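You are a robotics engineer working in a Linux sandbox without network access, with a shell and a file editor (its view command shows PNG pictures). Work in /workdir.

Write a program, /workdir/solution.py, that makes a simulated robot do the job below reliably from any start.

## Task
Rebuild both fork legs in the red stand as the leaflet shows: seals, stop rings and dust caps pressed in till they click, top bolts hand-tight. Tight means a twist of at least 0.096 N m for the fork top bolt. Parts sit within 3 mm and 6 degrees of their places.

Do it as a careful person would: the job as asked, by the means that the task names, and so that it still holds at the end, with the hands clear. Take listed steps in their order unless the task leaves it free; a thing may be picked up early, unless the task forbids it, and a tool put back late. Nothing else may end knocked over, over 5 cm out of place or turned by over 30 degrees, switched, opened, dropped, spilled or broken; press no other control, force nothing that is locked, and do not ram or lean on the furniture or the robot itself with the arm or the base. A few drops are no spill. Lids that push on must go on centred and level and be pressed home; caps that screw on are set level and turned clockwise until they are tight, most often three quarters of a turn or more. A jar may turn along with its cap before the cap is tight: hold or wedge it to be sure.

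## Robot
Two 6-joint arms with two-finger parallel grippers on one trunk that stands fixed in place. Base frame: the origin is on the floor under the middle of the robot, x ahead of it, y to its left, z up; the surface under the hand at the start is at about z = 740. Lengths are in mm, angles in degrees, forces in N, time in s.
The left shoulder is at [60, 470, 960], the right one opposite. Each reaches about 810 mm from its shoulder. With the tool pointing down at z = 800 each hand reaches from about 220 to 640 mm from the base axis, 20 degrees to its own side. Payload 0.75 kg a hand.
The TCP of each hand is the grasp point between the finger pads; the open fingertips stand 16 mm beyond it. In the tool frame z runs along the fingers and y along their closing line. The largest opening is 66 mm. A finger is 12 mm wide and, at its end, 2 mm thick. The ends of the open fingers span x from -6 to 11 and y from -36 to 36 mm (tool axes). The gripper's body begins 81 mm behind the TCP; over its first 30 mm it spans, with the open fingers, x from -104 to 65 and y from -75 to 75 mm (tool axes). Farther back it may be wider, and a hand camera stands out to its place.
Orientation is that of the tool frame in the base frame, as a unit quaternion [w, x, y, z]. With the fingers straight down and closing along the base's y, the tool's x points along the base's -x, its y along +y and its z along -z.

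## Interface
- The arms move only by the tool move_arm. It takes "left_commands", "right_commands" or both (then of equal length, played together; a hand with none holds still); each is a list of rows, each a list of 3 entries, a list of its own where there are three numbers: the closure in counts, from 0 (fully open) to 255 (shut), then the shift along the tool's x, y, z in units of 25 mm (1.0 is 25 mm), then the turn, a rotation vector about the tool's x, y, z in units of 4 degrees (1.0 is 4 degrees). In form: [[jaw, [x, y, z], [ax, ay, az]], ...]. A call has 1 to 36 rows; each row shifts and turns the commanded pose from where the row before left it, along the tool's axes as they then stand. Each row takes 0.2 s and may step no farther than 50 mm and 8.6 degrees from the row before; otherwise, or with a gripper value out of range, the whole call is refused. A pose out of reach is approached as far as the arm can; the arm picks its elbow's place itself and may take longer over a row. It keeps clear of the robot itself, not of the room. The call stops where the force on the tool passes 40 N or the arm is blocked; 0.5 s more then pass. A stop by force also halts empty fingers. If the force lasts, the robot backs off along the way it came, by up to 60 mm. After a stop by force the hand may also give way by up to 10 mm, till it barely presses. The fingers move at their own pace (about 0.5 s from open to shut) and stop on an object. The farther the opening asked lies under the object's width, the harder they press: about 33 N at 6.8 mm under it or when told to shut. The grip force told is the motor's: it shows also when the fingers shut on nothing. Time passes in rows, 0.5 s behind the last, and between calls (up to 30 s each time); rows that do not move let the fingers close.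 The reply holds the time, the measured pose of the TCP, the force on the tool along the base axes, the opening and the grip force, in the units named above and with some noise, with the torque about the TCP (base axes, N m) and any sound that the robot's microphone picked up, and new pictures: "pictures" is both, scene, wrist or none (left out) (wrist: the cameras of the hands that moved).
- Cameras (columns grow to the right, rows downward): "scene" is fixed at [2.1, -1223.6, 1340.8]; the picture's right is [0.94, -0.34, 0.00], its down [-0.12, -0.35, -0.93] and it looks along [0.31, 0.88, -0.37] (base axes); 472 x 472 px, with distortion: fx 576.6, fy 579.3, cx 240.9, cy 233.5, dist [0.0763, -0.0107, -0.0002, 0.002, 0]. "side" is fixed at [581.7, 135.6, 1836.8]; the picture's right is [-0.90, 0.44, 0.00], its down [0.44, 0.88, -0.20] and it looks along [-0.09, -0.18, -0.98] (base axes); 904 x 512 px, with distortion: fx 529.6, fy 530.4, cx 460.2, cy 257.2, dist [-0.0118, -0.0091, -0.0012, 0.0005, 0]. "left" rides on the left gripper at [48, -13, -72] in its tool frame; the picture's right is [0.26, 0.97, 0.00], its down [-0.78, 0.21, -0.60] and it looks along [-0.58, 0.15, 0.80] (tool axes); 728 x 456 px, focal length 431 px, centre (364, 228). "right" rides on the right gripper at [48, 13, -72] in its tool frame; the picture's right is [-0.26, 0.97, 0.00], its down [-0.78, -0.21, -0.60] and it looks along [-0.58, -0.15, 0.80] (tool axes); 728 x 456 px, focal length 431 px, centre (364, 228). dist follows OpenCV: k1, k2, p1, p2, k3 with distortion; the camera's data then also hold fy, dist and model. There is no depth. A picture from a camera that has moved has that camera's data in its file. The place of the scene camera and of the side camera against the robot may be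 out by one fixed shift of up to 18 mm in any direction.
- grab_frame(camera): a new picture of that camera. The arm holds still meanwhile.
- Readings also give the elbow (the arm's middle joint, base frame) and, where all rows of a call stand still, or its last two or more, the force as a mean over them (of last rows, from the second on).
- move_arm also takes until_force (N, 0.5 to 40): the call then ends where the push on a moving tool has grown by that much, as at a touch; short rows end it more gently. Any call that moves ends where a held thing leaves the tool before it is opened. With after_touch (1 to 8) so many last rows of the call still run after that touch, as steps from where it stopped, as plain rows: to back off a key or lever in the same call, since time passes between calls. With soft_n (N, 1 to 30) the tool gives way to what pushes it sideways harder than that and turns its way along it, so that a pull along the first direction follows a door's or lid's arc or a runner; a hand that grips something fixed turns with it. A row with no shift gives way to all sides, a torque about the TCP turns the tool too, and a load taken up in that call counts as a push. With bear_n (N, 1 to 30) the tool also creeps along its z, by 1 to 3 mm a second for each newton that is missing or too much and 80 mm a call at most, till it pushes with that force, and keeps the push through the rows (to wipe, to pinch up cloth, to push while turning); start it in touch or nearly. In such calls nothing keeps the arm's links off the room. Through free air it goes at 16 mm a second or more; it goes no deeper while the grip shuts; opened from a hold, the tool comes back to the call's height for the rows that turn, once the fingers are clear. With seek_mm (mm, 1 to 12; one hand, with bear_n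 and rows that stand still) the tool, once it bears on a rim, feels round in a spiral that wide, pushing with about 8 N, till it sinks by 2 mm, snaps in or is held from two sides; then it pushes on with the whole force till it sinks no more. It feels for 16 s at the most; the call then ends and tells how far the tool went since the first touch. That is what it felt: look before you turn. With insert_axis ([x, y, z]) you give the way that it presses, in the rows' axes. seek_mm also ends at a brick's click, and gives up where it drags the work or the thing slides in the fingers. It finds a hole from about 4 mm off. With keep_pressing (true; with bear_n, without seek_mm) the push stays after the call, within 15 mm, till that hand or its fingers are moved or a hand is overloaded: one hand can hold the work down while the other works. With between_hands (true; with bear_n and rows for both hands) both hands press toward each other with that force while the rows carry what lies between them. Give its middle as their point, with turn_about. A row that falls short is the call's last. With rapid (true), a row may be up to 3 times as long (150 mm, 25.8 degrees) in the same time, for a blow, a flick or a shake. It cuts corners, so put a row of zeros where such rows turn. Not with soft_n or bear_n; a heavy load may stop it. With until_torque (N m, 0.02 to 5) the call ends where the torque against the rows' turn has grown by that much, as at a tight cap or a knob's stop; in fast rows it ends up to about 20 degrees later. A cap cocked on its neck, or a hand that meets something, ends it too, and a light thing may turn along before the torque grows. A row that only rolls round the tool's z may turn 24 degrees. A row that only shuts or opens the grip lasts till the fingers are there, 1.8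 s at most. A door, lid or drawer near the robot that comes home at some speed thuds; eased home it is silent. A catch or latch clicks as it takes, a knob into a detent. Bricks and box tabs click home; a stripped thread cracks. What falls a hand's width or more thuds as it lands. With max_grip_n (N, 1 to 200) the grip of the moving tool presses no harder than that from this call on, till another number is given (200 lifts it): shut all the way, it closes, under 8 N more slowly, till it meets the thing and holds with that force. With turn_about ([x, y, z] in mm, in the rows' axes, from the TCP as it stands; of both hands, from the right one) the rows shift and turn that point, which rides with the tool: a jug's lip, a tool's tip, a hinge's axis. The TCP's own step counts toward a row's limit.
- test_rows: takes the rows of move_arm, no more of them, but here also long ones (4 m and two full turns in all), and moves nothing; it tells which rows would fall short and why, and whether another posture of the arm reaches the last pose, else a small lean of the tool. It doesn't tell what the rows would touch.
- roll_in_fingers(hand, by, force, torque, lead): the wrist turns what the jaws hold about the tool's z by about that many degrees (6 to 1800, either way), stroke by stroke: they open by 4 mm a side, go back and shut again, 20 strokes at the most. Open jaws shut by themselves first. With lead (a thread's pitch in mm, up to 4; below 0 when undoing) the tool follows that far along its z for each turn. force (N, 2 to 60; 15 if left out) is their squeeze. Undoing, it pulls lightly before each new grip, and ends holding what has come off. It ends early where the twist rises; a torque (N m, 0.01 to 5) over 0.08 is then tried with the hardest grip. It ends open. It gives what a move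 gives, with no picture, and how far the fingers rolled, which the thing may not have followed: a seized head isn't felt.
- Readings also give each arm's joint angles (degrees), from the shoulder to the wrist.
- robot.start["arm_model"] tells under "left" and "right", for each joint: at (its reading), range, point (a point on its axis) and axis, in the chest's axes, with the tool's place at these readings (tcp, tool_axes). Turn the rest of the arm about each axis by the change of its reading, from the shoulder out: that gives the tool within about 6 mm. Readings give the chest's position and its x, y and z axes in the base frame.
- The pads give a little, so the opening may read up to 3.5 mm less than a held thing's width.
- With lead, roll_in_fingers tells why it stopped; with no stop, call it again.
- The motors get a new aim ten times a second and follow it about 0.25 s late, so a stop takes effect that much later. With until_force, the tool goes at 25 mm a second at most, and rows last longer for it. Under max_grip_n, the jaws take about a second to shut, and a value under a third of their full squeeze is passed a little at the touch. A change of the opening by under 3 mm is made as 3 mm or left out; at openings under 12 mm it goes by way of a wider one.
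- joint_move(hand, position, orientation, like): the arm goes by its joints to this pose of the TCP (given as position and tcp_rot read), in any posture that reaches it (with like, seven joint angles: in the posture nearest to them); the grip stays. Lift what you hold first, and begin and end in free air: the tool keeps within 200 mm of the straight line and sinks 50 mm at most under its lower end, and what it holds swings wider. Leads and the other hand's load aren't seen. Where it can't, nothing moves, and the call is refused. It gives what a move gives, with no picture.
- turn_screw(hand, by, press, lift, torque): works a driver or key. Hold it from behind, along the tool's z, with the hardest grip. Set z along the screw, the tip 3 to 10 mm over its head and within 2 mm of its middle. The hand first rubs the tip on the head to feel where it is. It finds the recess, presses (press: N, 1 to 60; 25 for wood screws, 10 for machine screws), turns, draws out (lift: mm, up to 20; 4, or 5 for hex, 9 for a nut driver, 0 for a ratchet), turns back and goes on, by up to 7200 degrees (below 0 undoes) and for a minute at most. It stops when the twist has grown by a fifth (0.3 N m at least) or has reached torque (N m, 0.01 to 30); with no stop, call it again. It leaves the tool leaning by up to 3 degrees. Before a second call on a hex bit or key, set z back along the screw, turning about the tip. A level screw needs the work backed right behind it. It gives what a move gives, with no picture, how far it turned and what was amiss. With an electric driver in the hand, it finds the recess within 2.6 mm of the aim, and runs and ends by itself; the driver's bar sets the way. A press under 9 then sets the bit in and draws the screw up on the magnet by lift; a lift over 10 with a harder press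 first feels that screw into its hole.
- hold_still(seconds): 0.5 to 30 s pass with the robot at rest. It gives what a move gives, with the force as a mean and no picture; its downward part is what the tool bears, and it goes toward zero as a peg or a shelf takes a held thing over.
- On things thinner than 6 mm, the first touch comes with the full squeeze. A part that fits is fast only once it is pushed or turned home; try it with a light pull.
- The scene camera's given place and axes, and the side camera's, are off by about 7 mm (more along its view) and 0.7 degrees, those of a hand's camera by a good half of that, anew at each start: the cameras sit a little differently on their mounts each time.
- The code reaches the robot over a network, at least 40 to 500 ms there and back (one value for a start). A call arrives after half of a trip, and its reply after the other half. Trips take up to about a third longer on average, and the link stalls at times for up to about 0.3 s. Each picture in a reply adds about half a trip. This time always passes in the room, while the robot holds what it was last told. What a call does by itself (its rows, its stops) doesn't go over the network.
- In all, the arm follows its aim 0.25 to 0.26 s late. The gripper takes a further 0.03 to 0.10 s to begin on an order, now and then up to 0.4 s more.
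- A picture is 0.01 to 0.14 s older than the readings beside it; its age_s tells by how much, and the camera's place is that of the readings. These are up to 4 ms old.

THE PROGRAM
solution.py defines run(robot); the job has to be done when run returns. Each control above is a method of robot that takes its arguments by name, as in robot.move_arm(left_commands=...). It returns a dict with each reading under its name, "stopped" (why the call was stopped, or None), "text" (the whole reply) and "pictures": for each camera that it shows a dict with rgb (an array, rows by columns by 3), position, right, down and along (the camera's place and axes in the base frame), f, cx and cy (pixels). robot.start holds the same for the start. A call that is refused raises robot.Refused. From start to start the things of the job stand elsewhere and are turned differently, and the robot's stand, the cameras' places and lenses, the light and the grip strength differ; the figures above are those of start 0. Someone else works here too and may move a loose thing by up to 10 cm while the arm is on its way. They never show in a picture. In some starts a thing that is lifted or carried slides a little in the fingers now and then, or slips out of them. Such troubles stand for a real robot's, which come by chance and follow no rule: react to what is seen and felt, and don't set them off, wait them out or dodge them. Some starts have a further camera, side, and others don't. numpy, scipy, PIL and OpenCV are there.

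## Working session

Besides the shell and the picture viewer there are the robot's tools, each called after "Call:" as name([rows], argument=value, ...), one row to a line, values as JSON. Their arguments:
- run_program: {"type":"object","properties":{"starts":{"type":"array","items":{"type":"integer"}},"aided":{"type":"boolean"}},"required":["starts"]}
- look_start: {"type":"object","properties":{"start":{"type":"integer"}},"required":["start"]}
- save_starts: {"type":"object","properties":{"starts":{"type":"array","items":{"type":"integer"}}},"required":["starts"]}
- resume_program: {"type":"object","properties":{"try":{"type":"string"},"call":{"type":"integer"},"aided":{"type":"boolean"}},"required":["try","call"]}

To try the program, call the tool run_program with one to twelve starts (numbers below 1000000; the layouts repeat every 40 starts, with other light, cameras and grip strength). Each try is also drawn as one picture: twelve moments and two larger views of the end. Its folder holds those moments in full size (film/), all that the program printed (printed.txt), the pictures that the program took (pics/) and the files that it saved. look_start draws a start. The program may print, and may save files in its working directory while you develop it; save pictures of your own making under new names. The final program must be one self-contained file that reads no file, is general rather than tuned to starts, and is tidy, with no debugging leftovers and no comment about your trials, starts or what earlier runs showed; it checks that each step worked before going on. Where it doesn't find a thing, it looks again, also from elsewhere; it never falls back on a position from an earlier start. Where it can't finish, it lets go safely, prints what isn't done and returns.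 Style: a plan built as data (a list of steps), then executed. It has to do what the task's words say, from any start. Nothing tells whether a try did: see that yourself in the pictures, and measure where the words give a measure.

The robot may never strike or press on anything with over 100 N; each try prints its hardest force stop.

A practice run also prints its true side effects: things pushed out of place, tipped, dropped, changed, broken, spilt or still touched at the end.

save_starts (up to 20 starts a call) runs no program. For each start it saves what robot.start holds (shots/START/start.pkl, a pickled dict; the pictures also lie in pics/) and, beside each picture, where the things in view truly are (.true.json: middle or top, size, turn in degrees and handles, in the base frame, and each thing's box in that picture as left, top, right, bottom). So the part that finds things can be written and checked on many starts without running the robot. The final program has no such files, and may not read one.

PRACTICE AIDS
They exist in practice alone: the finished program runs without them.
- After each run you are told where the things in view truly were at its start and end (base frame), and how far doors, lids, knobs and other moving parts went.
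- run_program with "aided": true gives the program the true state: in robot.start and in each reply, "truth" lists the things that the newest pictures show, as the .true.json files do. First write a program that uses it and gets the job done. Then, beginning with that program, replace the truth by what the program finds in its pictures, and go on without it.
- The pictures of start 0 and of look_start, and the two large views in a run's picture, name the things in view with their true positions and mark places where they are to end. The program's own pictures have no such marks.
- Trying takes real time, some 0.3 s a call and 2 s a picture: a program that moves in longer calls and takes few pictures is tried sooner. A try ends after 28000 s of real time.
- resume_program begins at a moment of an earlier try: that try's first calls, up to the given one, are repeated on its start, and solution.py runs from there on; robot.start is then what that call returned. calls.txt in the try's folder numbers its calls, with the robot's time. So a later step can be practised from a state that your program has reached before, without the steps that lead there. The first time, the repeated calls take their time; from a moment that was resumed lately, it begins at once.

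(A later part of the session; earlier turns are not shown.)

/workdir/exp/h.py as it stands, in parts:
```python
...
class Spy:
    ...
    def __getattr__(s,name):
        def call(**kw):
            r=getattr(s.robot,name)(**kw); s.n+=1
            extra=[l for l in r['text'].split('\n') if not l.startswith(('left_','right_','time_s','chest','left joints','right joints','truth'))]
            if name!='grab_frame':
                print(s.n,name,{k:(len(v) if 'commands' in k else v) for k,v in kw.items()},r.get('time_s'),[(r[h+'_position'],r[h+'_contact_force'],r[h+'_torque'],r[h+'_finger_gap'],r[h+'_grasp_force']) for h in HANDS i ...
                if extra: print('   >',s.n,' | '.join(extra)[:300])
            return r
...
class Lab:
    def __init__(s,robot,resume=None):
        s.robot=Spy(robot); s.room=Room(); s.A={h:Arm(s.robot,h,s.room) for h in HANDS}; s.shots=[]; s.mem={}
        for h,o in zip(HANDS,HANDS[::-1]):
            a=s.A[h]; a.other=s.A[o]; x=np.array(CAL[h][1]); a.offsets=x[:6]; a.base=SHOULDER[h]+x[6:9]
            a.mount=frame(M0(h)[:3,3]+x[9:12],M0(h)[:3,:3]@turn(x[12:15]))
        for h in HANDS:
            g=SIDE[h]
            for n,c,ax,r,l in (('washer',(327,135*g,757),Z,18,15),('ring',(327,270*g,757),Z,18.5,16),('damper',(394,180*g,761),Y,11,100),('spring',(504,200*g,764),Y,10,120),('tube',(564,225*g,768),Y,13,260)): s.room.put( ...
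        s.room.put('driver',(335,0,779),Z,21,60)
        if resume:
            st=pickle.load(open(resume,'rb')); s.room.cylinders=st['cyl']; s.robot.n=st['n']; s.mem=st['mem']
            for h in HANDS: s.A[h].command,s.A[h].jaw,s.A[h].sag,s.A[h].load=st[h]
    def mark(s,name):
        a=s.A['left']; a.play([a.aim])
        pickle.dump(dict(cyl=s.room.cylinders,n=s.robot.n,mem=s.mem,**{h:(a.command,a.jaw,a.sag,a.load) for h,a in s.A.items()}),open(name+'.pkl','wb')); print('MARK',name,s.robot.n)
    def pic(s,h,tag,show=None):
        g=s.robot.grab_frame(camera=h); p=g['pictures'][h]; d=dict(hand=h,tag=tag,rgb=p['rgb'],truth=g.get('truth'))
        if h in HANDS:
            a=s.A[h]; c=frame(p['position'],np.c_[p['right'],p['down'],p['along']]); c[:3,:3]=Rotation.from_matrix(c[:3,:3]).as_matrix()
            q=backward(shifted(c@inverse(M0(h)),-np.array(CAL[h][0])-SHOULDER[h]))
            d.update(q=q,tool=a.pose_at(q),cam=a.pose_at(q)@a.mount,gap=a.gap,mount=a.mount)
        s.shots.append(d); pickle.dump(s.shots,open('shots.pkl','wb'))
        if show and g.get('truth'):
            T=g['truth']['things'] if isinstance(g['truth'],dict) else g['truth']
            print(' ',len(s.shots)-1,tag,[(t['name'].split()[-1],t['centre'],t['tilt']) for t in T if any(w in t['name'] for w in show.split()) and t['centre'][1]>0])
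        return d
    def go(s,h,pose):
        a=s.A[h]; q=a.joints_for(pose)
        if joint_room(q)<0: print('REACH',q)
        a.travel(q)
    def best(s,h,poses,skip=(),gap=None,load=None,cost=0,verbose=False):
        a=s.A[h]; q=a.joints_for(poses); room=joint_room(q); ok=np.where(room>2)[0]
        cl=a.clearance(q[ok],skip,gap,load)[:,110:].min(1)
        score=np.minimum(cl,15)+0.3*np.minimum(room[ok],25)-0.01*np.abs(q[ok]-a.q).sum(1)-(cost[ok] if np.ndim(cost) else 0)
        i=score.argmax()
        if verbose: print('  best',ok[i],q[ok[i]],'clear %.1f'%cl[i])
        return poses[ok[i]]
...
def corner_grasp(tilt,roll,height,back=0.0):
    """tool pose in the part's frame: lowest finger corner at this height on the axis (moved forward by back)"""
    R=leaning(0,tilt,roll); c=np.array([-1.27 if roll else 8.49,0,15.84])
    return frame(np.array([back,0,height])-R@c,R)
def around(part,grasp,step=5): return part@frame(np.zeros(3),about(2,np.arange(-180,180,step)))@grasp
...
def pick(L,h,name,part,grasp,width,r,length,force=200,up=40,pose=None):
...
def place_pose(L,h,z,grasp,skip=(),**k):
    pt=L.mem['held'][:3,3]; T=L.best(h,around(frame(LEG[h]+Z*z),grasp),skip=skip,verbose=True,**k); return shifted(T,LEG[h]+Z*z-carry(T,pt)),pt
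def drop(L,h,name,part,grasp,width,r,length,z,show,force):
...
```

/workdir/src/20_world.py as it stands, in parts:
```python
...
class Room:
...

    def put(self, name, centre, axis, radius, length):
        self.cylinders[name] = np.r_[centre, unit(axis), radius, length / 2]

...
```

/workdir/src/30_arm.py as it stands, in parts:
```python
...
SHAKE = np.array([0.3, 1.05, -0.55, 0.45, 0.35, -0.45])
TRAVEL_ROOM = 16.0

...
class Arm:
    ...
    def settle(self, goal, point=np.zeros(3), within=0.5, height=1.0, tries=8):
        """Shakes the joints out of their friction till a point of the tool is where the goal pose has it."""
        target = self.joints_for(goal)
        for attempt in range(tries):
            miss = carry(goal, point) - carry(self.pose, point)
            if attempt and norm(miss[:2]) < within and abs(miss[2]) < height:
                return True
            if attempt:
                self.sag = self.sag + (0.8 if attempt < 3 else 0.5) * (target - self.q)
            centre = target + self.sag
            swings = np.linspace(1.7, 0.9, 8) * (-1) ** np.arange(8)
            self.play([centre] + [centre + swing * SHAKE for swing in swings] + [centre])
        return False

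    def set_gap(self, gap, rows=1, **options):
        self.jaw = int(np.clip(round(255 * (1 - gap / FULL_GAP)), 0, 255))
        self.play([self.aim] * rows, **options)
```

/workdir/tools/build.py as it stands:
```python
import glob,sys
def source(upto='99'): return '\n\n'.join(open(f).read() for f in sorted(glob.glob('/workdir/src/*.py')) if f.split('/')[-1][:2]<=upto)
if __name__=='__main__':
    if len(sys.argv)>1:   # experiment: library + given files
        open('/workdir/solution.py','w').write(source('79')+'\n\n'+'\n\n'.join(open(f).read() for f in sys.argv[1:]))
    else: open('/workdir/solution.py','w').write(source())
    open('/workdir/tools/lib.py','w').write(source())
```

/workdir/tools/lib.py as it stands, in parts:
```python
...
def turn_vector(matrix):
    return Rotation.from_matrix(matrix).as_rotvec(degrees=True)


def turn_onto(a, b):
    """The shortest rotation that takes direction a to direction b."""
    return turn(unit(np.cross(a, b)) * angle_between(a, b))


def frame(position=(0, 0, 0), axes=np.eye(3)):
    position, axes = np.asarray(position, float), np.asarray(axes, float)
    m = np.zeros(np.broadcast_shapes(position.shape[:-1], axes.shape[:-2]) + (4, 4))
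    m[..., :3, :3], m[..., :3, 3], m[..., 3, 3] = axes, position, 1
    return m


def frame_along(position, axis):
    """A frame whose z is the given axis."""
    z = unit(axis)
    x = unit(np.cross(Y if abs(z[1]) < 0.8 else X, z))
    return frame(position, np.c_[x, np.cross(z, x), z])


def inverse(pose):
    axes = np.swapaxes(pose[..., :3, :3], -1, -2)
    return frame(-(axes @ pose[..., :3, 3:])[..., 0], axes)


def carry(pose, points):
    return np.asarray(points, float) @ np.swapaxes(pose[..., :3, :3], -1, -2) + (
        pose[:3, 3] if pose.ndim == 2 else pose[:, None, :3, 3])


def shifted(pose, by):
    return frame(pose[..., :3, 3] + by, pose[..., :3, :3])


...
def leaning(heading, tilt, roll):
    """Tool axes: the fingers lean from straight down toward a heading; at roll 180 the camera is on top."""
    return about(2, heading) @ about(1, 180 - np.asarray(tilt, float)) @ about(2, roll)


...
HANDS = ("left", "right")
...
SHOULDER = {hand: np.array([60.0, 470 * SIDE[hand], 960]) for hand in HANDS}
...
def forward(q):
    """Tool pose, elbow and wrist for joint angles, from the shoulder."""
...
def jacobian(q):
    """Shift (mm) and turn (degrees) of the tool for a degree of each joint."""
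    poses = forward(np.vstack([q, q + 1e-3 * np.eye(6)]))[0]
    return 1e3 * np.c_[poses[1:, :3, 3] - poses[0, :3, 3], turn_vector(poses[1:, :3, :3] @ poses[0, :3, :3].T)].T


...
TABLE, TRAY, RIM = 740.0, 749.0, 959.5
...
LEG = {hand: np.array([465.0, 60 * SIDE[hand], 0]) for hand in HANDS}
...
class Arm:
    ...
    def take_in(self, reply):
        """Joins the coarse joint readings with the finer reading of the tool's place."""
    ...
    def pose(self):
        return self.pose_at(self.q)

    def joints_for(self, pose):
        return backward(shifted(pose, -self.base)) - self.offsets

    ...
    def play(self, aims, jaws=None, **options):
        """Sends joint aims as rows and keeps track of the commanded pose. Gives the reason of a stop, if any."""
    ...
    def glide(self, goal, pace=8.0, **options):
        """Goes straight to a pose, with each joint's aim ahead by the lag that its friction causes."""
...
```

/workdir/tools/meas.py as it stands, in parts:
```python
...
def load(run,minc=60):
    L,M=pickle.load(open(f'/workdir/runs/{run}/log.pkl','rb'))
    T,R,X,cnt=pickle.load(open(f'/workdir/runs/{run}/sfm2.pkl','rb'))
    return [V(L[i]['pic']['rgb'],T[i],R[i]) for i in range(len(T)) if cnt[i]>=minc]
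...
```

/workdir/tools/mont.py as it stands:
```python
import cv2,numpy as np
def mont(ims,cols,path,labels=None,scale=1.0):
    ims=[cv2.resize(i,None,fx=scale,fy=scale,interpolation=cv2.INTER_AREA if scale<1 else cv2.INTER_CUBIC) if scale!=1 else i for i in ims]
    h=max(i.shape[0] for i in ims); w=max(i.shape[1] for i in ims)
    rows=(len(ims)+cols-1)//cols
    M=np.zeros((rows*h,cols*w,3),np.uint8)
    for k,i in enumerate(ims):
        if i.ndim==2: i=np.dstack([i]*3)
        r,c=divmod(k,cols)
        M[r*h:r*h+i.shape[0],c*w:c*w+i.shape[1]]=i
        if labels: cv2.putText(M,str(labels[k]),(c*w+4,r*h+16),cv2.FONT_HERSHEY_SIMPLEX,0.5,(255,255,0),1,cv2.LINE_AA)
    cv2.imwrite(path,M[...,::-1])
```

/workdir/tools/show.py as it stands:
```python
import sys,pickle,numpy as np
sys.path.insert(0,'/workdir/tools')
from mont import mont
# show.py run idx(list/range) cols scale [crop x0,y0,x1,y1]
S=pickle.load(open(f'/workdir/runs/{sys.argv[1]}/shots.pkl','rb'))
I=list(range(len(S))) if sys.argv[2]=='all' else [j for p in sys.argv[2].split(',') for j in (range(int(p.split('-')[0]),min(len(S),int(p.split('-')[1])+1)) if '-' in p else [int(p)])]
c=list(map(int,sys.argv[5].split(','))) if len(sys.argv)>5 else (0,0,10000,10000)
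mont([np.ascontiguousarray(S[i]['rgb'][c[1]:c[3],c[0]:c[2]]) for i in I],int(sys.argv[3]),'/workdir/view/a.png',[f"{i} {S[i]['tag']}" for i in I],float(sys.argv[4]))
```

Call:
resume_program(try="009_start0", call=70, aided=true)

```text
start 0: the program crashed; ended at 199 s after 23 calls; force stops 0; side effects: none; picture: runs/010_start0/film.png
truly, at the start (base frame, mm): backing washer middle [327.0, 135.0, 764.0], turned -90.0 degrees; chrome fork tube middle [564.0, 225.0, 768.0], turned 0.0 degrees; damper rod middle [394.0, 180.0, 761.0], turned 0.0 degrees; short fork spring middle [504.0, 200.0, 764.0], turned 0.0 degrees; spring spacer middle [312.0, 63.0, 762.0], turned -65.0 degrees; backing washer middle [327.0, -135.0, 764.0], turned -90.0 degrees; chrome fork tube middle [564.0, -225.0, 768.0], turned -180.0 degrees; damper rod middle [394.0, -180.0, 761.0], turned 180.0 degrees; short fork spring middle [504.0, -200.0, 764.0], turned 180.0 degrees; spring spacer middle [389.0, -430.0, 753.0], turned 122.0 degrees; fork oil seal middle [499.0, 313.0, 754.0], turned -107.0 degrees; wire stop ring middle [327.0, 270.0, 764.0], turned -90.0 degrees; fork dust cap middle [281.0, 209.0, 754.0], turned 61.0 degrees; fork top bolt middle [442.0, 270.0, 761.0], turned -159.0 degrees; fork oil seal middle [277.0, -294.0, 750.0], turned -59.0 degrees; wire stop ring middle [327.0, -270.0, 764.0], turned -90.0 degrees
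truly, at the end (base frame, mm): backing washer middle [465.0, 60.0, 940.0], turned -54.0 degrees; chrome fork tube middle [564.0, 225.0, 768.0], turned 0.0 degrees; damper rod middle [394.0, 180.0, 761.0], turned 0.0 degrees; short fork spring middle [503.0, 200.0, 764.0], turned 0.0 degrees; spring spacer middle [312.0, 63.0, 762.0], turned -65.0 degrees; backing washer middle [327.0, -135.0, 764.0], turned -90.0 degrees; chrome fork tube middle [564.0, -225.0, 768.0], turned -180.0 degrees; damper rod middle [394.0, -180.0, 761.0], turned 180.0 degrees; short fork spring middle [504.0, -200.0, 764.0], turned -180.0 degrees; spring spacer middle [389.0, -430.0, 753.0], turned 122.0 degrees; fork oil seal middle [465.0, 60.0, 948.0], turned -112.0 degrees; wire stop ring middle [327.0, 270.0, 764.0], turned -90.0 degrees; fork dust cap middle [281.0, 209.0, 754.0], turned 61.0 degrees; fork top bolt middle [442.0, 270.0, 761.0], turned -160.0 degrees; fork oil seal middle [277.0, -294.0, 750.0], turned -59.0 degrees; wire stop ring middle [327.0, -270.0, 764.0], turned -90.0 degrees
36  49.13  79.25] clear 40.0
   > 78 left hand out of reach, approached as far as the arm can: row 3 (row 3: the arm would meet the robot's body; short by 4.0 mm and 0.0 degrees)
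   > 79 left hand out of reach, approached as far as the arm can: row 2 (row 2: the arm would meet the robot's body; short by 8.0 mm and 1.0 degrees)
   > 80 left hand out of reach, approached as far as the arm can: row 1 (row 1: the arm would meet the robot's body; short by 9.0 mm and 0.0 degrees)
   > 81 left hand out of reach, approached as far as the arm can: row 1 (row 1: the arm would meet the robot's body; short by 10.0 mm and 1.0 degrees)
   > 82 left hand out of reach, approached as far as the arm can: row 1 (row 1: the arm would meet the robot's body; short by 5.0 mm and 0.0 degrees)
   > 83 left hand out of reach, approached as far as the arm can: row 1 (row 1: the arm would meet the robot's body; short by 6.0 mm and 0.0 degrees)
   > 84 left hand out of reach, approached as far as the arm can: row 1 (row 1: the arm would meet the robot's body; short by 6.0 mm and 0.0 degrees)
   > 85 left hand out of reach, approached as far as the arm can: row 1 (row 1: the arm would meet the robot's body; short by 6.0 mm and 0.0 degrees)
   > 86 left hand out of reach, approached as far as the arm can: row 1 (row 1: the arm would meet the robot's body; short by 5.0 mm and 0.0 degrees)
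driver glide miss [ 0.44 -1.15 12.95] settled False [ 3.2  -0.25 11.28]
  gap 39.3 33.3
  best 21 [ -37.24   22.22   75.31  -28.96   53.73 -128.26] clear 40.0
   > 93 heard: thud | stopped in row 7 (left hand): the held thing left the tool; the commanded pose is now the measured one
Traceback (most recent call last):
  File "solution.py", line 527, in run
    press('p1')
    ~~~~~^^^^^^
  File "solution.py", line 518, in press
    L.go(h,shifted(T,Z*25)); a.settle(T,tip,.6,1); L.pic(h,tag+' over','seal ring'); L.pic('right',tag+' over')
    ~~~~^^^^^^^^^^^^^^^^^^^
  File "solution.py", line 466, in go
    a.travel(q)
    ~~~~~~~~^^^
  File "solution.py", line 387, in travel
    raise Trouble("the %s arm was stopped: %s" % (self.hand, stopped))
<run_path>.Trouble: the left arm was stopped: stopped in row 7 (left hand): the held thing left the tool; the commanded pose is now the measured one
```

```bash
cd /workdir; head -5 runs/010_start0/printed.txt; cut -c1-220 runs/010_start0/log.txt | head -12; ls runs/010_start0/film
```

```text
  best 35 [-72.9   41.22  86.53  53.36  49.13  79.25] clear 40.0
   > 78 left hand out of reach, approached as far as the arm can: row 3 (row 3: the arm would meet the robot's body; short by 4.0 mm and 0.0 degrees)
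   > 79 left hand out of reach, approached as far as the arm can: row 2 (row 2: the arm would meet the robot's body; short by 8.0 mm and 1.0 degrees)
   > 80 left hand out of reach, approached as far as the arm can: row 1 (row 1: the arm would meet the robot's body; short by 9.0 mm and 0.0 degrees)
   > 81 left hand out of reach, approached as far as the arm can: row 1 (row 1: the arm would meet the robot's body; short by 10.0 mm and 1.0 degrees)
71 move_arm {'left_commands': 36} 153.6 [([199.9, -16.1, 952.0], [-0.6, 2.0, 4.0], [0.26, 0.17, 0.09], 58.5, 0.0)] None []
72 move_arm {'left_commands': 13} 157.3 [([329.4, -4.9, 869.1], [-0.4, -3.1, 5.5], [0.23, 0.02, 0.37], 58.5, 0.1)] None []
73 move_arm {'left_commands': 10} 160.2 [([329.6, -1.1, 843.5], [-1.4, 6.1, -0.8], [-0.31, 0.19, -0.2], 58.5, 0.1)] None []
74 move_arm {'left_commands': 10} 163.2 [([332.2, -0.7, 841.5], [2.3, -10.6, -0.5], [0.29, -0.04, 0.24], 58.5, 0.1)] None []
75 move_arm {'left_commands': 10} 166.3 [([330.3, 2.2, 839.4], [-0.5, 4.6, -1.5], [-0.18, 0.1, -0.14], 58.5, 0.1)] None []
76 move_arm {'left_commands': 10} 169.3 [([330.9, -0.1, 841.1], [0.7, -3.4, -1.0], [0.12, 0.06, 0.16], 58.5, 0.1)] None []
78 move_arm {'left_commands': 6} 171.5 [([331.4, 0.0, 824.1], [-1.0, -3.7, 5.5], [0.26, 0.01, 0.28], 58.5, 0.0)] None ["left hand out of reach, approached as far as the arm can: row 3 (row 3: the arm would meet the robot
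79 move_arm {'left_commands': 10} 173.0 [([332.7, 1.1, 822.5], [-3.0, 9.8, 6.7], [0.2, 0.26, 0.16], 58.5, 0.1)] None ["left hand out of reach, approached as far as the arm can: row 2 (row 2: the arm would meet the robot'
80 move_arm {'left_commands': 10} 174.2 [([333.7, 1.1, 822.8], [-4.2, 8.2, 6.0], [0.04, 0.39, 0.0], 58.5, 0.1)] None ["left hand out of reach, approached as far as the arm can: row 1 (row 1: the arm would meet the robot'
81 move_arm {'left_commands': 10} 175.4 [([333.8, 1.1, 822.7], [-1.7, 6.7, 5.3], [0.05, 0.29, 0.04], 58.5, 0.0)] None ["left hand out of reach, approached as far as the arm can: row 1 (row 1: the arm would meet the robot
82 move_arm {'left_commands': 10} 176.6 [([333.8, 1.0, 822.6], [-2.7, 7.1, 6.6], [0.01, 0.45, -0.01], 58.5, 0.0)] None ["left hand out of reach, approached as far as the arm can: row 1 (row 1: the arm would meet the robo
83 move_arm {'left_commands': 10} 177.8 [([333.9, 0.9, 822.6], [-2.8, 7.3, 5.0], [0.02, 0.5, -0.06], 58.5, 0.1)] None ["left hand out of reach, approached as far as the arm can: row 1 (row 1: the arm would meet the robot
00_0s.png
01_20s.png
02_32s.png
03_52s.png
04_64s.png
05_84s.png
06_97s.png
07_115s.png
08_128s.png
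09_154s.png
10_173s.png
11_199s.png
```

View /workdir/runs/010_start0/film.png

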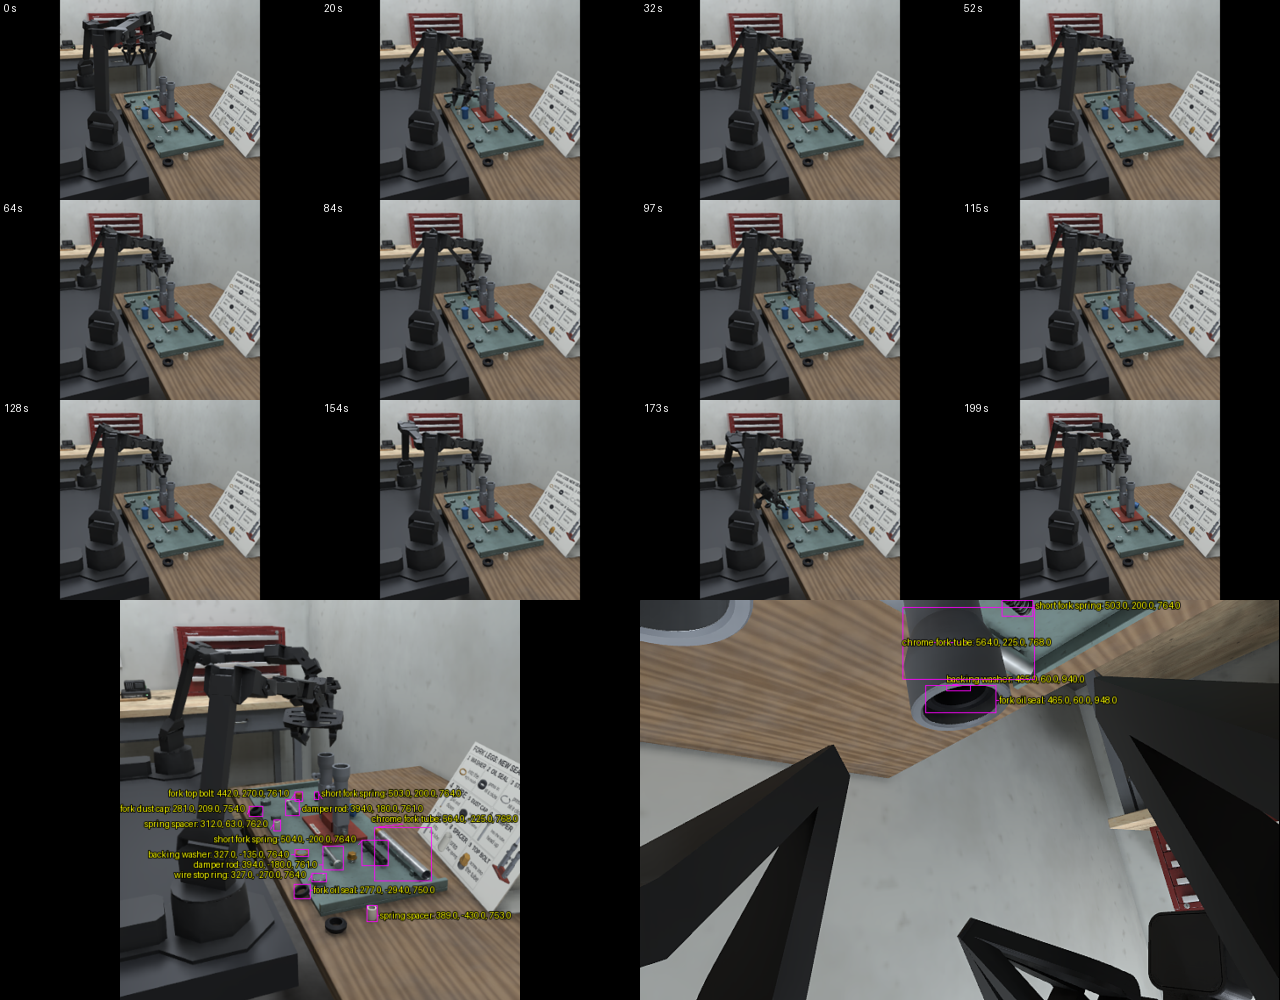

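```bash
cd /workdir && cat > exp/e3.py <<'E'
import re
def run(robot):
    L=Lab(robot); a=L.A['left']; h='left'
    def test(poses):
        rows=[];pose=a.command
        for g in poses:
            g=shifted(g,-SHOULDER[h]); rows.append([0,((g[:3,3]-pose[:3,3])@pose[:3,:3]/25).tolist(),(turn_vector(pose[:3,:3].T@g[:3,:3])/4).tolist()]); pose=g
        t=robot.test_rows(left_commands=rows)['text']; m=re.findall(r'short by ([\d.]+)',t); return (m[-1] if m else '-')+('b' if 'body' in t else '')
    for y in (100,300,470):
        R=leaning(90,0,0)
        print(y,[(x,test([frame([x,y,1000],R),frame([x,y,760],R)])) for x in ((120,160,180,200,210,220,230,240,250,270) if y<400 else (240,250,270,290))])
    R=leaning(0,0,0)
    print([(x,test([frame([x,100,1000],R),frame([x,100,680],R)])) for x in (200,220,230,240,250,260,270,280,300,320)])
E
python3 tools/build.py exp/h.py exp/e3.py; export OMP_NUM_THREADS=1; python3 - <<'E'
import json,numpy as np
c=json.load(open('/workdir/start0/pics/000_side.json')); s=json.load(open('/workdir/start0/pics/000_scene.json'))
def hit(c,u,v,z):
    d=np.array(c['right'])*(u-c['cx'])/c['f']+np.array(c['down'])*(v-c['cy'])/c['f']+np.array(c['along']); p=np.array(c['position']); return (p+d*(z-p[2])/d[2]).round()
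for z in (800,833,860): print(z,hit(c,786,509,z),hit(c,690,330,z),hit(s,210,415,z))
E
```

```text
800 [163. 625. 800.] [150. 271. 800.] [ 184. -583.  800.]
833 [176. 610. 833.] [164. 266. 833.] [ 173. -622.  833.]
860 [187. 597. 860.] [175. 263. 860.] [ 164. -654.  860.]
```

Call:
run_program(starts=[0])

```text
start 0: the program ran to its end; ended at 15 s after 34 calls; force stops 0; side effects: none; picture: runs/011_start0/film.png
truly, at the start (base frame, mm): backing washer middle [327.0, 135.0, 764.0], turned -90.0 degrees; chrome fork tube middle [564.0, 225.0, 768.0], turned 0.0 degrees; damper rod middle [394.0, 180.0, 761.0], turned 0.0 degrees; short fork spring middle [504.0, 200.0, 764.0], turned 0.0 degrees; spring spacer middle [312.0, 63.0, 762.0], turned -65.0 degrees; backing washer middle [327.0, -135.0, 764.0], turned -90.0 degrees; chrome fork tube middle [564.0, -225.0, 768.0], turned -180.0 degrees; damper rod middle [394.0, -180.0, 761.0], turned 180.0 degrees; short fork spring middle [504.0, -200.0, 764.0], turned 180.0 degrees; spring spacer middle [389.0, -430.0, 753.0], turned 122.0 degrees; fork oil seal middle [499.0, 313.0, 754.0], turned -107.0 degrees; wire stop ring middle [327.0, 270.0, 764.0], turned -90.0 degrees; fork dust cap middle [281.0, 209.0, 754.0], turned 61.0 degrees; fork top bolt middle [442.0, 270.0, 761.0], turned -159.0 degrees; fork oil seal middle [277.0, -294.0, 750.0], turned -59.0 degrees; wire stop ring middle [327.0, -270.0, 764.0], turned -90.0 degrees
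truly, at the end (base frame, mm): backing washer middle [327.0, 135.0, 764.0], turned -90.0 degrees; chrome fork tube middle [564.0, 225.0, 768.0], turned 0.0 degrees; damper rod middle [394.0, 180.0, 761.0], turned 0.0 degrees; short fork spring middle [504.0, 200.0, 764.0], turned 0.0 degrees; spring spacer middle [312.0, 63.0, 762.0], turned -65.0 degrees; backing washer middle [327.0, -135.0, 764.0], turned -90.0 degrees; chrome fork tube middle [564.0, -225.0, 768.0], turned -180.0 degrees; damper rod middle [394.0, -180.0, 761.0], turned 180.0 degrees; short fork spring middle [504.0, -200.0, 764.0], turned 180.0 degrees; spring spacer middle [389.0, -430.0, 753.0], turned 122.0 degrees; fork oil seal middle [499.0, 313.0, 754.0], turned -107.0 degrees; wire stop ring middle [327.0, 270.0, 764.0], turned -90.0 degrees; fork dust cap middle [281.0, 209.0, 754.0], turned 61.0 degrees; fork top bolt middle [442.0, 270.0, 761.0], turned -159.0 degrees; fork oil seal middle [277.0, -294.0, 750.0], turned -59.0 degrees; wire stop ring middle [327.0, -270.0, 764.0], turned -90.0 degrees
100 [(120, '86.0b'), (160, '86.0b'), (180, '84.0b'), (200, '84.0b'), (210, '83.0b'), (220, '60.0b'), (230, '38.0b'), (240, '-'), (250, '-'), (270, '-')]
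300 [(120, '89.0b'), (160, '89.0b'), (180, '89.0b'), (200, '89.0b'), (210, '87.0b'), (220, '65.0b'), (230, '42.0b'), (240, '-'), (250, '-'), (270, '-')]
470 [(240, '51.0b'), (250, '-'), (270, '-'), (290, '-')]
[(200, '107.0b'), (220, '80.0b'), (230, '80.0b'), (240, '67.0b'), (250, '-'), (260, '-'), (270, '-'), (280, '-'), (300, '-'), (320, '-')]
```

```bash
cd /workdir && python3 - <<'E'
import re
s=open('src/20_world.py').read()
s=s.replace('''    def put(self, name''','''        self.put_robot(np.zeros(3))

    def put_robot(self, origin):
        self.boxes["platform"] = origin + np.array([[-300.0, -640, 0], [180, 640, 828]])
        for hand in HANDS:
            self.put(hand + " foot", origin + SHOULDER[hand] - Z * 100, Z, 100, 80)

    def put(self, name''').replace("200)\n\n        self.put_robot","200)\n        self.put_robot")
open('src/20_world.py','w').write(s)
s=open('src/30_arm.py').read()
s=s.replace("self.sag = self.sag + (0.8 if attempt < 3 else 0.5) * (target - self.q)","self.sag = np.clip(self.sag + (0.8 if attempt < 3 else 0.5) * (target - self.q), -2.5, 2.5)")
open('src/30_arm.py','w').write(s)
s=open('exp/h.py').read()
s=s.replace("s.room.cylinders=st['cyl']","s.room.cylinders.update(st['cyl'])").replace("' | '.join(extra)[:300]","' | '.join(extra)[:260]")
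open('exp/h.py','w').write(s)
E
python3 tools/build.py exp/h.py exp/e2.py
```

```text
(no output)
```

Call:
resume_program(try="009_start0", call=70, aided=true)

```text
start 0: the program crashed; ended at 193 s after 25 calls; force stops 1, the hardest at 40 N; side effects: fork driver is still touched; picture: runs/012_start0/film.png
truly, at the start (base frame, mm): backing washer middle [327.0, 135.0, 764.0], turned -90.0 degrees; chrome fork tube middle [564.0, 225.0, 768.0], turned 0.0 degrees; damper rod middle [394.0, 180.0, 761.0], turned 0.0 degrees; short fork spring middle [504.0, 200.0, 764.0], turned 0.0 degrees; spring spacer middle [312.0, 63.0, 762.0], turned -65.0 degrees; backing washer middle [327.0, -135.0, 764.0], turned -90.0 degrees; chrome fork tube middle [564.0, -225.0, 768.0], turned -180.0 degrees; damper rod middle [394.0, -180.0, 761.0], turned 180.0 degrees; short fork spring middle [504.0, -200.0, 764.0], turned 180.0 degrees; spring spacer middle [389.0, -430.0, 753.0], turned 122.0 degrees; fork oil seal middle [499.0, 313.0, 754.0], turned -107.0 degrees; wire stop ring middle [327.0, 270.0, 764.0], turned -90.0 degrees; fork dust cap middle [281.0, 209.0, 754.0], turned 61.0 degrees; fork top bolt middle [442.0, 270.0, 761.0], turned -159.0 degrees; fork oil seal middle [277.0, -294.0, 750.0], turned -59.0 degrees; wire stop ring middle [327.0, -270.0, 764.0], turned -90.0 degrees
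truly, at the end (base frame, mm): chrome fork tube middle [564.0, 225.0, 768.0], turned 0.0 degrees; damper rod middle [394.0, 180.0, 761.0], turned 0.0 degrees; short fork spring middle [504.0, 200.0, 764.0], turned 0.0 degrees; spring spacer middle [312.0, 63.0, 762.0], turned -65.0 degrees; backing washer middle [327.0, -135.0, 764.0], turned -90.0 degrees; chrome fork tube middle [564.0, -225.0, 768.0], turned 180.0 degrees; damper rod middle [394.0, -180.0, 761.0], turned 180.0 degrees; short fork spring middle [504.0, -200.0, 764.0], turned 180.0 degrees; spring spacer middle [389.0, -430.0, 753.0], turned 122.0 degrees; fork oil seal middle [465.0, 60.0, 947.0], turned -111.0 degrees; fork dust cap middle [281.0, 209.0, 754.0], turned 61.0 degrees; fork top bolt middle [442.0, 270.0, 761.0], turned -160.0 degrees; fork oil seal middle [277.0, -294.0, 750.0], turned -60.0 degrees; wire stop ring middle [327.0, -270.0, 764.0], turned -90.0 degrees; fork dust cap middle [305.0, -439.0, 749.0], turned -173.0 degrees; fork top bolt middle [440.0, -202.0, 761.0], turned 87.0 degrees
  best 20 [-53.3   33.15 102.89 -66.84  19.13 -90.3 ] clear 18.5
driver glide miss [-0.39 -0.57  2.93] settled True [ 0.29 -0.55  0.19]
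  gap 40.0 33.3
  best 19 [ -35.22   25.7    69.77  -33.47   61.85 -117.5 ] clear 40.0
  4 p1 over [('spring', [504.0, 200.0, 764.0], 90), ('spacer', [312.0, 63.0, 762.0], 0), ('seal', [465.0, 60.0, 948.0], 0)]
MARK p1_over 86
tip [465.24  61.11 955.  ]
10 tip [465.76  59.17 954.54] [10.2, -4.4, 14.4]
  6 p1 pressed 10 [('spring', [504.0, 200.0, 764.0], 90), ('spacer', [312.0, 63.0, 762.0], 0), ('seal', [465.0, 59.0, 948.0], 1)]
   > 90 heard: snap
28 tip [467.65  52.4  953.61] [7.6, -1.4, 31.2]
  7 p1 pressed 28 [('spring', [504.0, 200.0, 764.0], 90), ('spacer', [312.0, 63.0, 762.0], 0), ('seal', [465.0, 60.0, 947.0], 0)]
  9 p1 out [('spring', [504.0, 200.0, 764.0], 90), ('spacer', [312.0, 63.0, 762.0], 0), ('seal', [465.0, 60.0, 947.0], 0)]
   > 95 stops so far: 1, the hardest at 40 N | stopped in row 5 (left hand): the force on the tool passed its limit at 40 N (the readings are from after the stop); the commanded pose is now the measured one
Traceback (most recent call last):
  File "solution.py", line 533, in run
    press('p1')
    ~~~~~^^^^^^
  File "solution.py", line 531, in press
    L.go(h,shifted(Tp,Z*40)); a.settle(shifted(Tp,Z*8),tip,1.5,2); a.glide(shifted(Tp,Z*0),4); a.set_gap(60,2); a.load=np.zeros((0,4)); a.glide(shifted(a.pose,Z*40),15); L.room.put('driver',(335,0,779),Z,21,60)
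    ~~~~^^^^^^^^^^^^^^^^^^^^
  File "solution.py", line 472, in go
    a.travel(q)
    ~~~~~~~~^^^
  File "solution.py", line 393, in travel
    raise Trouble("the %s arm was stopped: %s" % (self.hand, stopped))
<run_path>.Trouble: the left arm was stopped: stopped in row 5 (left hand): the force on the tool passed its limit at 40 N (the readings are from after the stop); the commanded pose is now the measured one
```

```bash
cd /workdir; cut -c1-200 runs/012_start0/log.txt | tail -9; python3 tools/show.py 012_start0 1-9 3 0.7
```

```text
80 move_arm {'left_commands': 5} 167.3 [([331.5, 4.6, 845.6], [4.9, -6.5, -6.2], [0.12, 0.28, -0.3], 40.0, 32.7)] None []
82 move_arm {'left_commands': 17} 172.8 [([462.7, 69.6, 1050.5], [-10.2, 8.7, -4.3], [0.12, 0.34, -0.24], 40.0, 33.2)] None []
83 move_arm {'left_commands': 10} 175.7 [([463.6, 65.7, 1021.8], [3.1, -2.1, 1.3], [-0.14, 0.03, -0.04], 40.0, 33.3)] None []
86 move_arm {'left_commands': 1} 178.2 [([463.7, 65.9, 1021.6], [2.2, -1.6, 0.9], [-0.12, 0.05, 0.02], 40.0, 32.5)] None []
87 move_arm {'left_commands': 5} 180.2 [([464.2, 66.4, 1013.8], [6.5, -4.2, 6.4], [0.32, 0.23, -0.22], 40.0, 33.1)] None []
88 move_arm {'left_commands': 8, 'bear_n': 10, 'insert_axis': [-0.6259046691537826, 0.021110163442556625, 0.7796138185864356]} 182.7 [([464.1, 65.4, 1013.2], [10.2, -4.4, 14.4], [0.35, 0.3, -0.21], 40
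90 move_arm {'left_commands': 8, 'bear_n': 28, 'insert_axis': [-0.6437320583734258, 0.029918881342708814, 0.7646658731508246]} 185.9 [([464.2, 61.4, 1011.8], [7.6, -1.4, 31.2], [0.22, 0.54, -0.41], 40
93 move_arm {'left_commands': 7} 189.6 [([465.9, 66.3, 1012.5], [-10.9, 6.5, -0.6], [-0.53, -0.47, 0.2], 40.0, 33.0)] None []
95 move_arm {'left_commands': 9} 192.3 [([457.4, 40.6, 989.0], [1.3, 0.2, -6.8], [-0.2, -0.05, 0.08], 40.4, 32.8)] stopped in row 5 (left hand): the force on the tool passed its limit at 40 N (the rea
```

View /workdir/view/a.png

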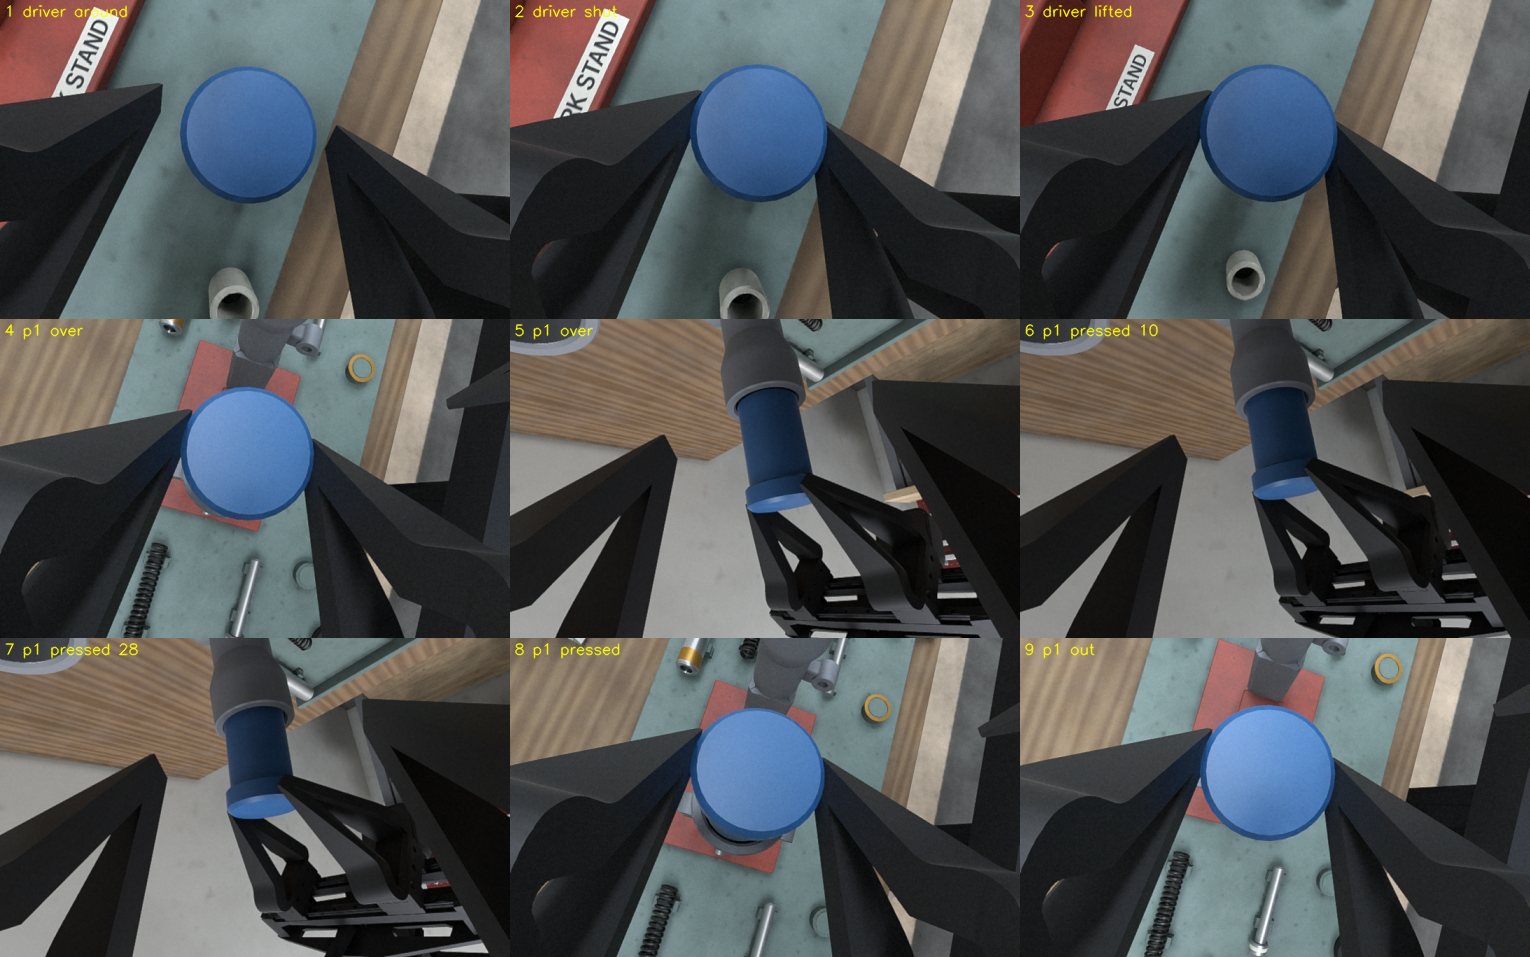

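```bash
cd /workdir && cat > exp/e4.py <<'E'
KP=np.array([.75,3,3,.25,.65,.18])
def run(robot):
    L=Lab(robot,'/workdir/runs/012_start0/p1_over.pkl'); a=L.A['left']; h='left'
    tip=carry(L.mem['held'],[0,0,-30]); T=a.pose
    a.glide(shifted(T,-Z*8),3); q0=a.q.copy(); base=a.aim; out=[]
    J=jacobian(q0+a.offsets); Jp=J[:3]*180/np.pi/1000
    for F in ([0,0,-5],[0,0,-10],[0,0,-14],[0,0,-17],[0,0,-20],[0,0,-23],[0,0,-26],[3,0,-20],[-3,0,-20],[0,3,-20],[0,-3,-20],[0,0,-10],[0,0,0]):
        st=a.play([base+Jp.T@F/KP]*3); r=a.reply
        out.append((a.aim,a.q,r[h+'_contact_force'],r[h+'_torque'])); print(F,a.aim-a.q,a.q-q0,r[h+'_contact_force'],r[h+'_torque'])
        if st: break
    pickle.dump(out,open('k.pkl','wb'))
    a.glide(shifted(T,Z*25),8); print(carry(a.pose,tip),carry(T,tip)+Z*25)
    goal=shifted(a.pose,Z*20); g=shifted(forward(a.joints_for(goal))[0],SHOULDER[h]); x,y,z,w=Rotation.from_matrix(g[:3,:3]).as_quat()
    r=L.robot.joint_move(hand=h,position=g[:3,3].tolist(),orientation=[w,x,y,z],like=a.reply[h+'_joint angles']); a.take_in(r); print('joint_move',a.joints_for(goal)-a.q,r['time_s'])
E
python3 tools/build.py exp/h.py exp/e4.py
```

```text
(no output)
```

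Call:
resume_program(try="012_start0", call=86)

```text
start 0: the program ran to its end; ended at 192 s after 8 calls; force stops 1, the hardest at 40 N; side effects: fork driver is still touched; picture: runs/013_start0/film.png
truly, at the start (base frame, mm): backing washer middle [327.0, 135.0, 764.0], turned -90.0 degrees; chrome fork tube middle [564.0, 225.0, 768.0], turned 0.0 degrees; damper rod middle [394.0, 180.0, 761.0], turned 0.0 degrees; short fork spring middle [504.0, 200.0, 764.0], turned 0.0 degrees; spring spacer middle [312.0, 63.0, 762.0], turned -65.0 degrees; backing washer middle [327.0, -135.0, 764.0], turned -90.0 degrees; chrome fork tube middle [564.0, -225.0, 768.0], turned -180.0 degrees; damper rod middle [394.0, -180.0, 761.0], turned 180.0 degrees; short fork spring middle [504.0, -200.0, 764.0], turned 180.0 degrees; spring spacer middle [389.0, -430.0, 753.0], turned 122.0 degrees; fork oil seal middle [499.0, 313.0, 754.0], turned -107.0 degrees; wire stop ring middle [327.0, 270.0, 764.0], turned -90.0 degrees; fork dust cap middle [281.0, 209.0, 754.0], turned 61.0 degrees; fork top bolt middle [442.0, 270.0, 761.0], turned -159.0 degrees; fork oil seal middle [277.0, -294.0, 750.0], turned -59.0 degrees; wire stop ring middle [327.0, -270.0, 764.0], turned -90.0 degrees
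truly, at the end (base frame, mm): backing washer middle [465.0, 60.0, 940.0], turned -54.0 degrees; chrome fork tube middle [564.0, 225.0, 768.0], turned 0.0 degrees; damper rod middle [394.0, 180.0, 761.0], turned 0.0 degrees; short fork spring middle [504.0, 200.0, 764.0], turned 0.0 degrees; spring spacer middle [312.0, 63.0, 762.0], turned -65.0 degrees; backing washer middle [327.0, -135.0, 764.0], turned -90.0 degrees; chrome fork tube middle [564.0, -225.0, 768.0], turned -180.0 degrees; damper rod middle [394.0, -180.0, 761.0], turned 180.0 degrees; short fork spring middle [504.0, -200.0, 764.0], turned -180.0 degrees; spring spacer middle [389.0, -430.0, 753.0], turned 122.0 degrees; fork oil seal middle [465.0, 60.0, 947.0], turned -112.0 degrees; fork dust cap middle [281.0, 209.0, 754.0], turned 61.0 degrees; fork top bolt middle [442.0, 270.0, 761.0], turned -159.0 degrees; fork oil seal middle [277.0, -294.0, 750.0], turned -59.0 degrees; wire stop ring middle [327.0, -270.0, 764.0], turned -90.0 degrees; fork dust cap middle [305.0, -439.0, 749.0], turned -173.0 degrees
[0, 0, -5] [ 0.02  1.36  0.27  1.97  0.62 -0.27] [-0.09 -0.21  0.39  0.19 -0.43  0.13] [13.7, -10.0, 15.3] [-0.12, 0.26, -0.19]
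[0, 0, -10] [ 0.2   2.46  0.92  2.87  0.98 -0.06] [-0.27 -0.37  0.38  1.25 -0.33 -0.07] [1.5, -4.0, 16.4] [-0.81, -0.3, 0.26]
   > 90 heard: snap
[0, 0, -14] [ 0.42  3.3   1.42  3.77  1.35 -0.13] [-0.49 -0.45  0.38  1.93 -0.32 -0.01] [12.0, -13.5, 26.6] [-0.6, 0.02, 0.18]
[0, 0, -17] [0.56 3.99 1.79 4.19 1.62 0.09] [-0.63 -0.58  0.39  2.69 -0.32 -0.22] [14.1, -16.0, 32.5] [-0.66, 0.19, 0.07]
   > 92 stops so far: 1, the hardest at 40 N | stopped in row 3 (left hand): the force on the tool passed its limit at 40 N (the readings are from after the stop); the commanded pose is now the measured one
[0, 0, -20] [-0.02 -0.05  0.07  0.05 -0.09 -0.08] [-0.79 -0.69  0.4   3.48 -0.37 -0.32] [2.7, -0.5, 0.3] [0.24, 0.12, -0.17]
   > 93 stops so far: 1, the hardest at 40 N
[466.37  62.72 991.82] [464.59  60.76 987.84]
   > 94 stops so far: 1, the hardest at 40 N
joint_move [-0.   -0.52 -0.63  0.   -0.   -0.15] 191.5
```

```bash
cd /workdir; export OMP_NUM_THREADS=1; timeout 100 python3 - <<'E'
import sys,pickle
sys.path.insert(0,'tools')
from lib import *
np.set_printoptions(precision=2,suppress=True,linewidth=170)
for aim,q,F,T in pickle.load(open('runs/013_start0/k.pkl','rb')):
    J=jacobian(q); J[:3]*=180/np.pi/1000
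    print(aim-q,-J.T@np.r_[F,T],' pos only',-J[:3].T@F)
print(J)
E
```

```text
[ 0.02  1.36  0.27  1.97  0.62 -0.27] [-1.29  7.54  8.88  1.93  3.76  0.02]  pos only [-1.48  7.68  9.02  1.71  4.    0.  ]
[ 0.2   2.46  0.92  2.87  0.98 -0.06] [0.75 9.72 7.59 2.44 2.23 0.06]  pos only [1.01 9.01 6.87 1.92 1.52 0.  ]
[ 0.42  3.3   1.42  3.77  1.35 -0.13] [ 0.44 14.31 13.77  3.74  5.01  0.19]  pos only [ 0.62 13.98 13.44  3.22  4.66  0.  ]
[0.56 3.99 1.79 4.19 1.62 0.09] [ 0.72 17.34 16.53  4.5   5.8   0.21]  pos only [ 0.79 17.11 16.3   3.85  5.61  0.  ]
[-0.02 -0.05  0.07  0.05 -0.09 -0.08] [-0.71 -0.2   0.36 -0.27  0.25 -0.08]  pos only [-0.88  0.04  0.59 -0.13  0.53  0.  ]
[[ 0.4   0.04 -0.16  0.08 -0.18  0.  ]
 [ 0.4  -0.03  0.11  0.13  0.07  0.  ]
 [ 0.   -0.56 -0.38 -0.09 -0.06  0.  ]
 [ 0.    0.59  0.59  0.81  0.46  0.07]
 [ 0.    0.81  0.81 -0.58  0.73 -0.59]
 [ 1.   -0.   -0.   -0.11 -0.5  -0.8 ]]
```

```bash
cd /workdir && python3 - <<'E'
s=open('src/30_arm.py').read()
s=s.replace("TRAVEL_ROOM = 16.0","STIFFNESS = np.array([0.75, 4.6, 4.0, 0.55, 0.9, 0.2])\nTRAVEL_ROOM = 16.0")
s=s.replace('''    def set_gap(''','''    def give(self, point, force):
        """How far the joints give way to a force that the tool exerts at a point."""
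        lever = self.pose[:3, :3] @ point
        moves = jacobian(self.q + self.offsets)
        return (np.degrees(moves[:3].T @ force) + moves[3:].T @ np.cross(lever, force)) / 1000 / STIFFNESS

    def set_gap(''')
open('src/30_arm.py','w').write(s)
E
cat >> exp/h.py <<'E'
def mid_grasp(tilt,roll,height,pinch=(2,0,4)):
    R=leaning(0,tilt,roll); return frame(Z*height-R@pinch,R)
def push(L,h,tip,forces):
    a=L.A[h]; base=a.aim; q0=a.q.copy()
    for F in forces:
        st=a.play([base+a.give(tip,-Z*F)]*2); r=a.reply; print('  push',F,a.q-q0,r[h+'_contact_force'],carry(a.pose,tip))
        if st or 'heard' in r['text']: break
    if not st: a.play([base]*2)
E
cat > exp/e5.py <<'E'
def run(robot):
    L=Lab(robot,'/workdir/runs/012_start0/p1_over.pkl'); a=L.A['left']; h='left'
    home=frame([335,0,779]); g=corner_grasp(40,180,17,3)
    def press(tag,first):
        if not first: pick(L,h,'driver',home,g,42,21,60)
        Tp=L.best(h,around(home,g),gap=60,load=np.zeros((0,4)))
        T,pt=place_pose(L,h,RIM+33,g,load=np.zeros((0,4))); tip=carry(L.mem['held'],[0,0,-30])
        if not first: L.go(h,shifted(T,Z*25))
        a.settle(T,tip,.6,1)
        a.glide(shifted(T,-Z*(8 if first else 6)),3); print('tip',carry(a.pose,tip))
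        push(L,h,tip,(5,10,14,18,22,26))
        a.glide(shifted(T,Z*25),8); L.pic(h,tag+' out','seal ring')
        L.go(h,shifted(Tp,Z*40)); a.settle(shifted(Tp,Z*8),tip,1.5,2); a.glide(shifted(Tp,Z*0),4); a.set_gap(60,2); a.load=np.zeros((0,4)); a.glide(shifted(a.pose,Z*40),15); L.room.put('driver',(335,0,779),Z,21,60)
        L.mark(tag)
    press('p1',True)
    drop(L,h,'left ring',frame([327,270,764]),corner_grasp(40,180,-2.5,1),37,18.5,2,RIM+4,'seal stop',12)
    L.mark('ring')
    press('p2',False)
    g=mid_grasp(55,180,0)
    pick(L,h,'left tube',frame_along([564,225,768],Y),g,25,13,260,up=60)
    T,pt=place_pose(L,h,RIM+130+6,g,load=np.zeros((0,4))); tip=carry(L.mem['held'],[0,0,-130])
    T=frame(LEG[h]+Z*(RIM+136),turn_onto((T@L.mem['held'])[:3,2],Z)@(T@L.mem['held'])[:3,:3])@inverse(L.mem['held'])
    L.go(h,shifted(T,Z*25)); a.settle(T,tip,.6,1); L.pic(h,'tube over','tube stop'); L.pic('right','tube over'); L.mem['T']=T
    L.mark('tube_over')
E
sed -i "s/print(' ',len(s.shots)-1,tag,\[(t\['name'\].split()\[-1\],t\['centre'\],t\['tilt'\]) for t in T if any(w in t\['name'\] for w in show.split()) and t\['centre'\]\[1\]>0\])/print(' ',len(s.shots)-1,tag,[(t['name'].split()[-1],t['centre'],t['tilt'],t['yaw']) for t in T if any(w in t['name'].split() for w in show.split()) and t['centre'][1]>0])/" exp/h.py; python3 tools/build.py exp/h.py exp/e5.py
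```

```text
(no output)
```

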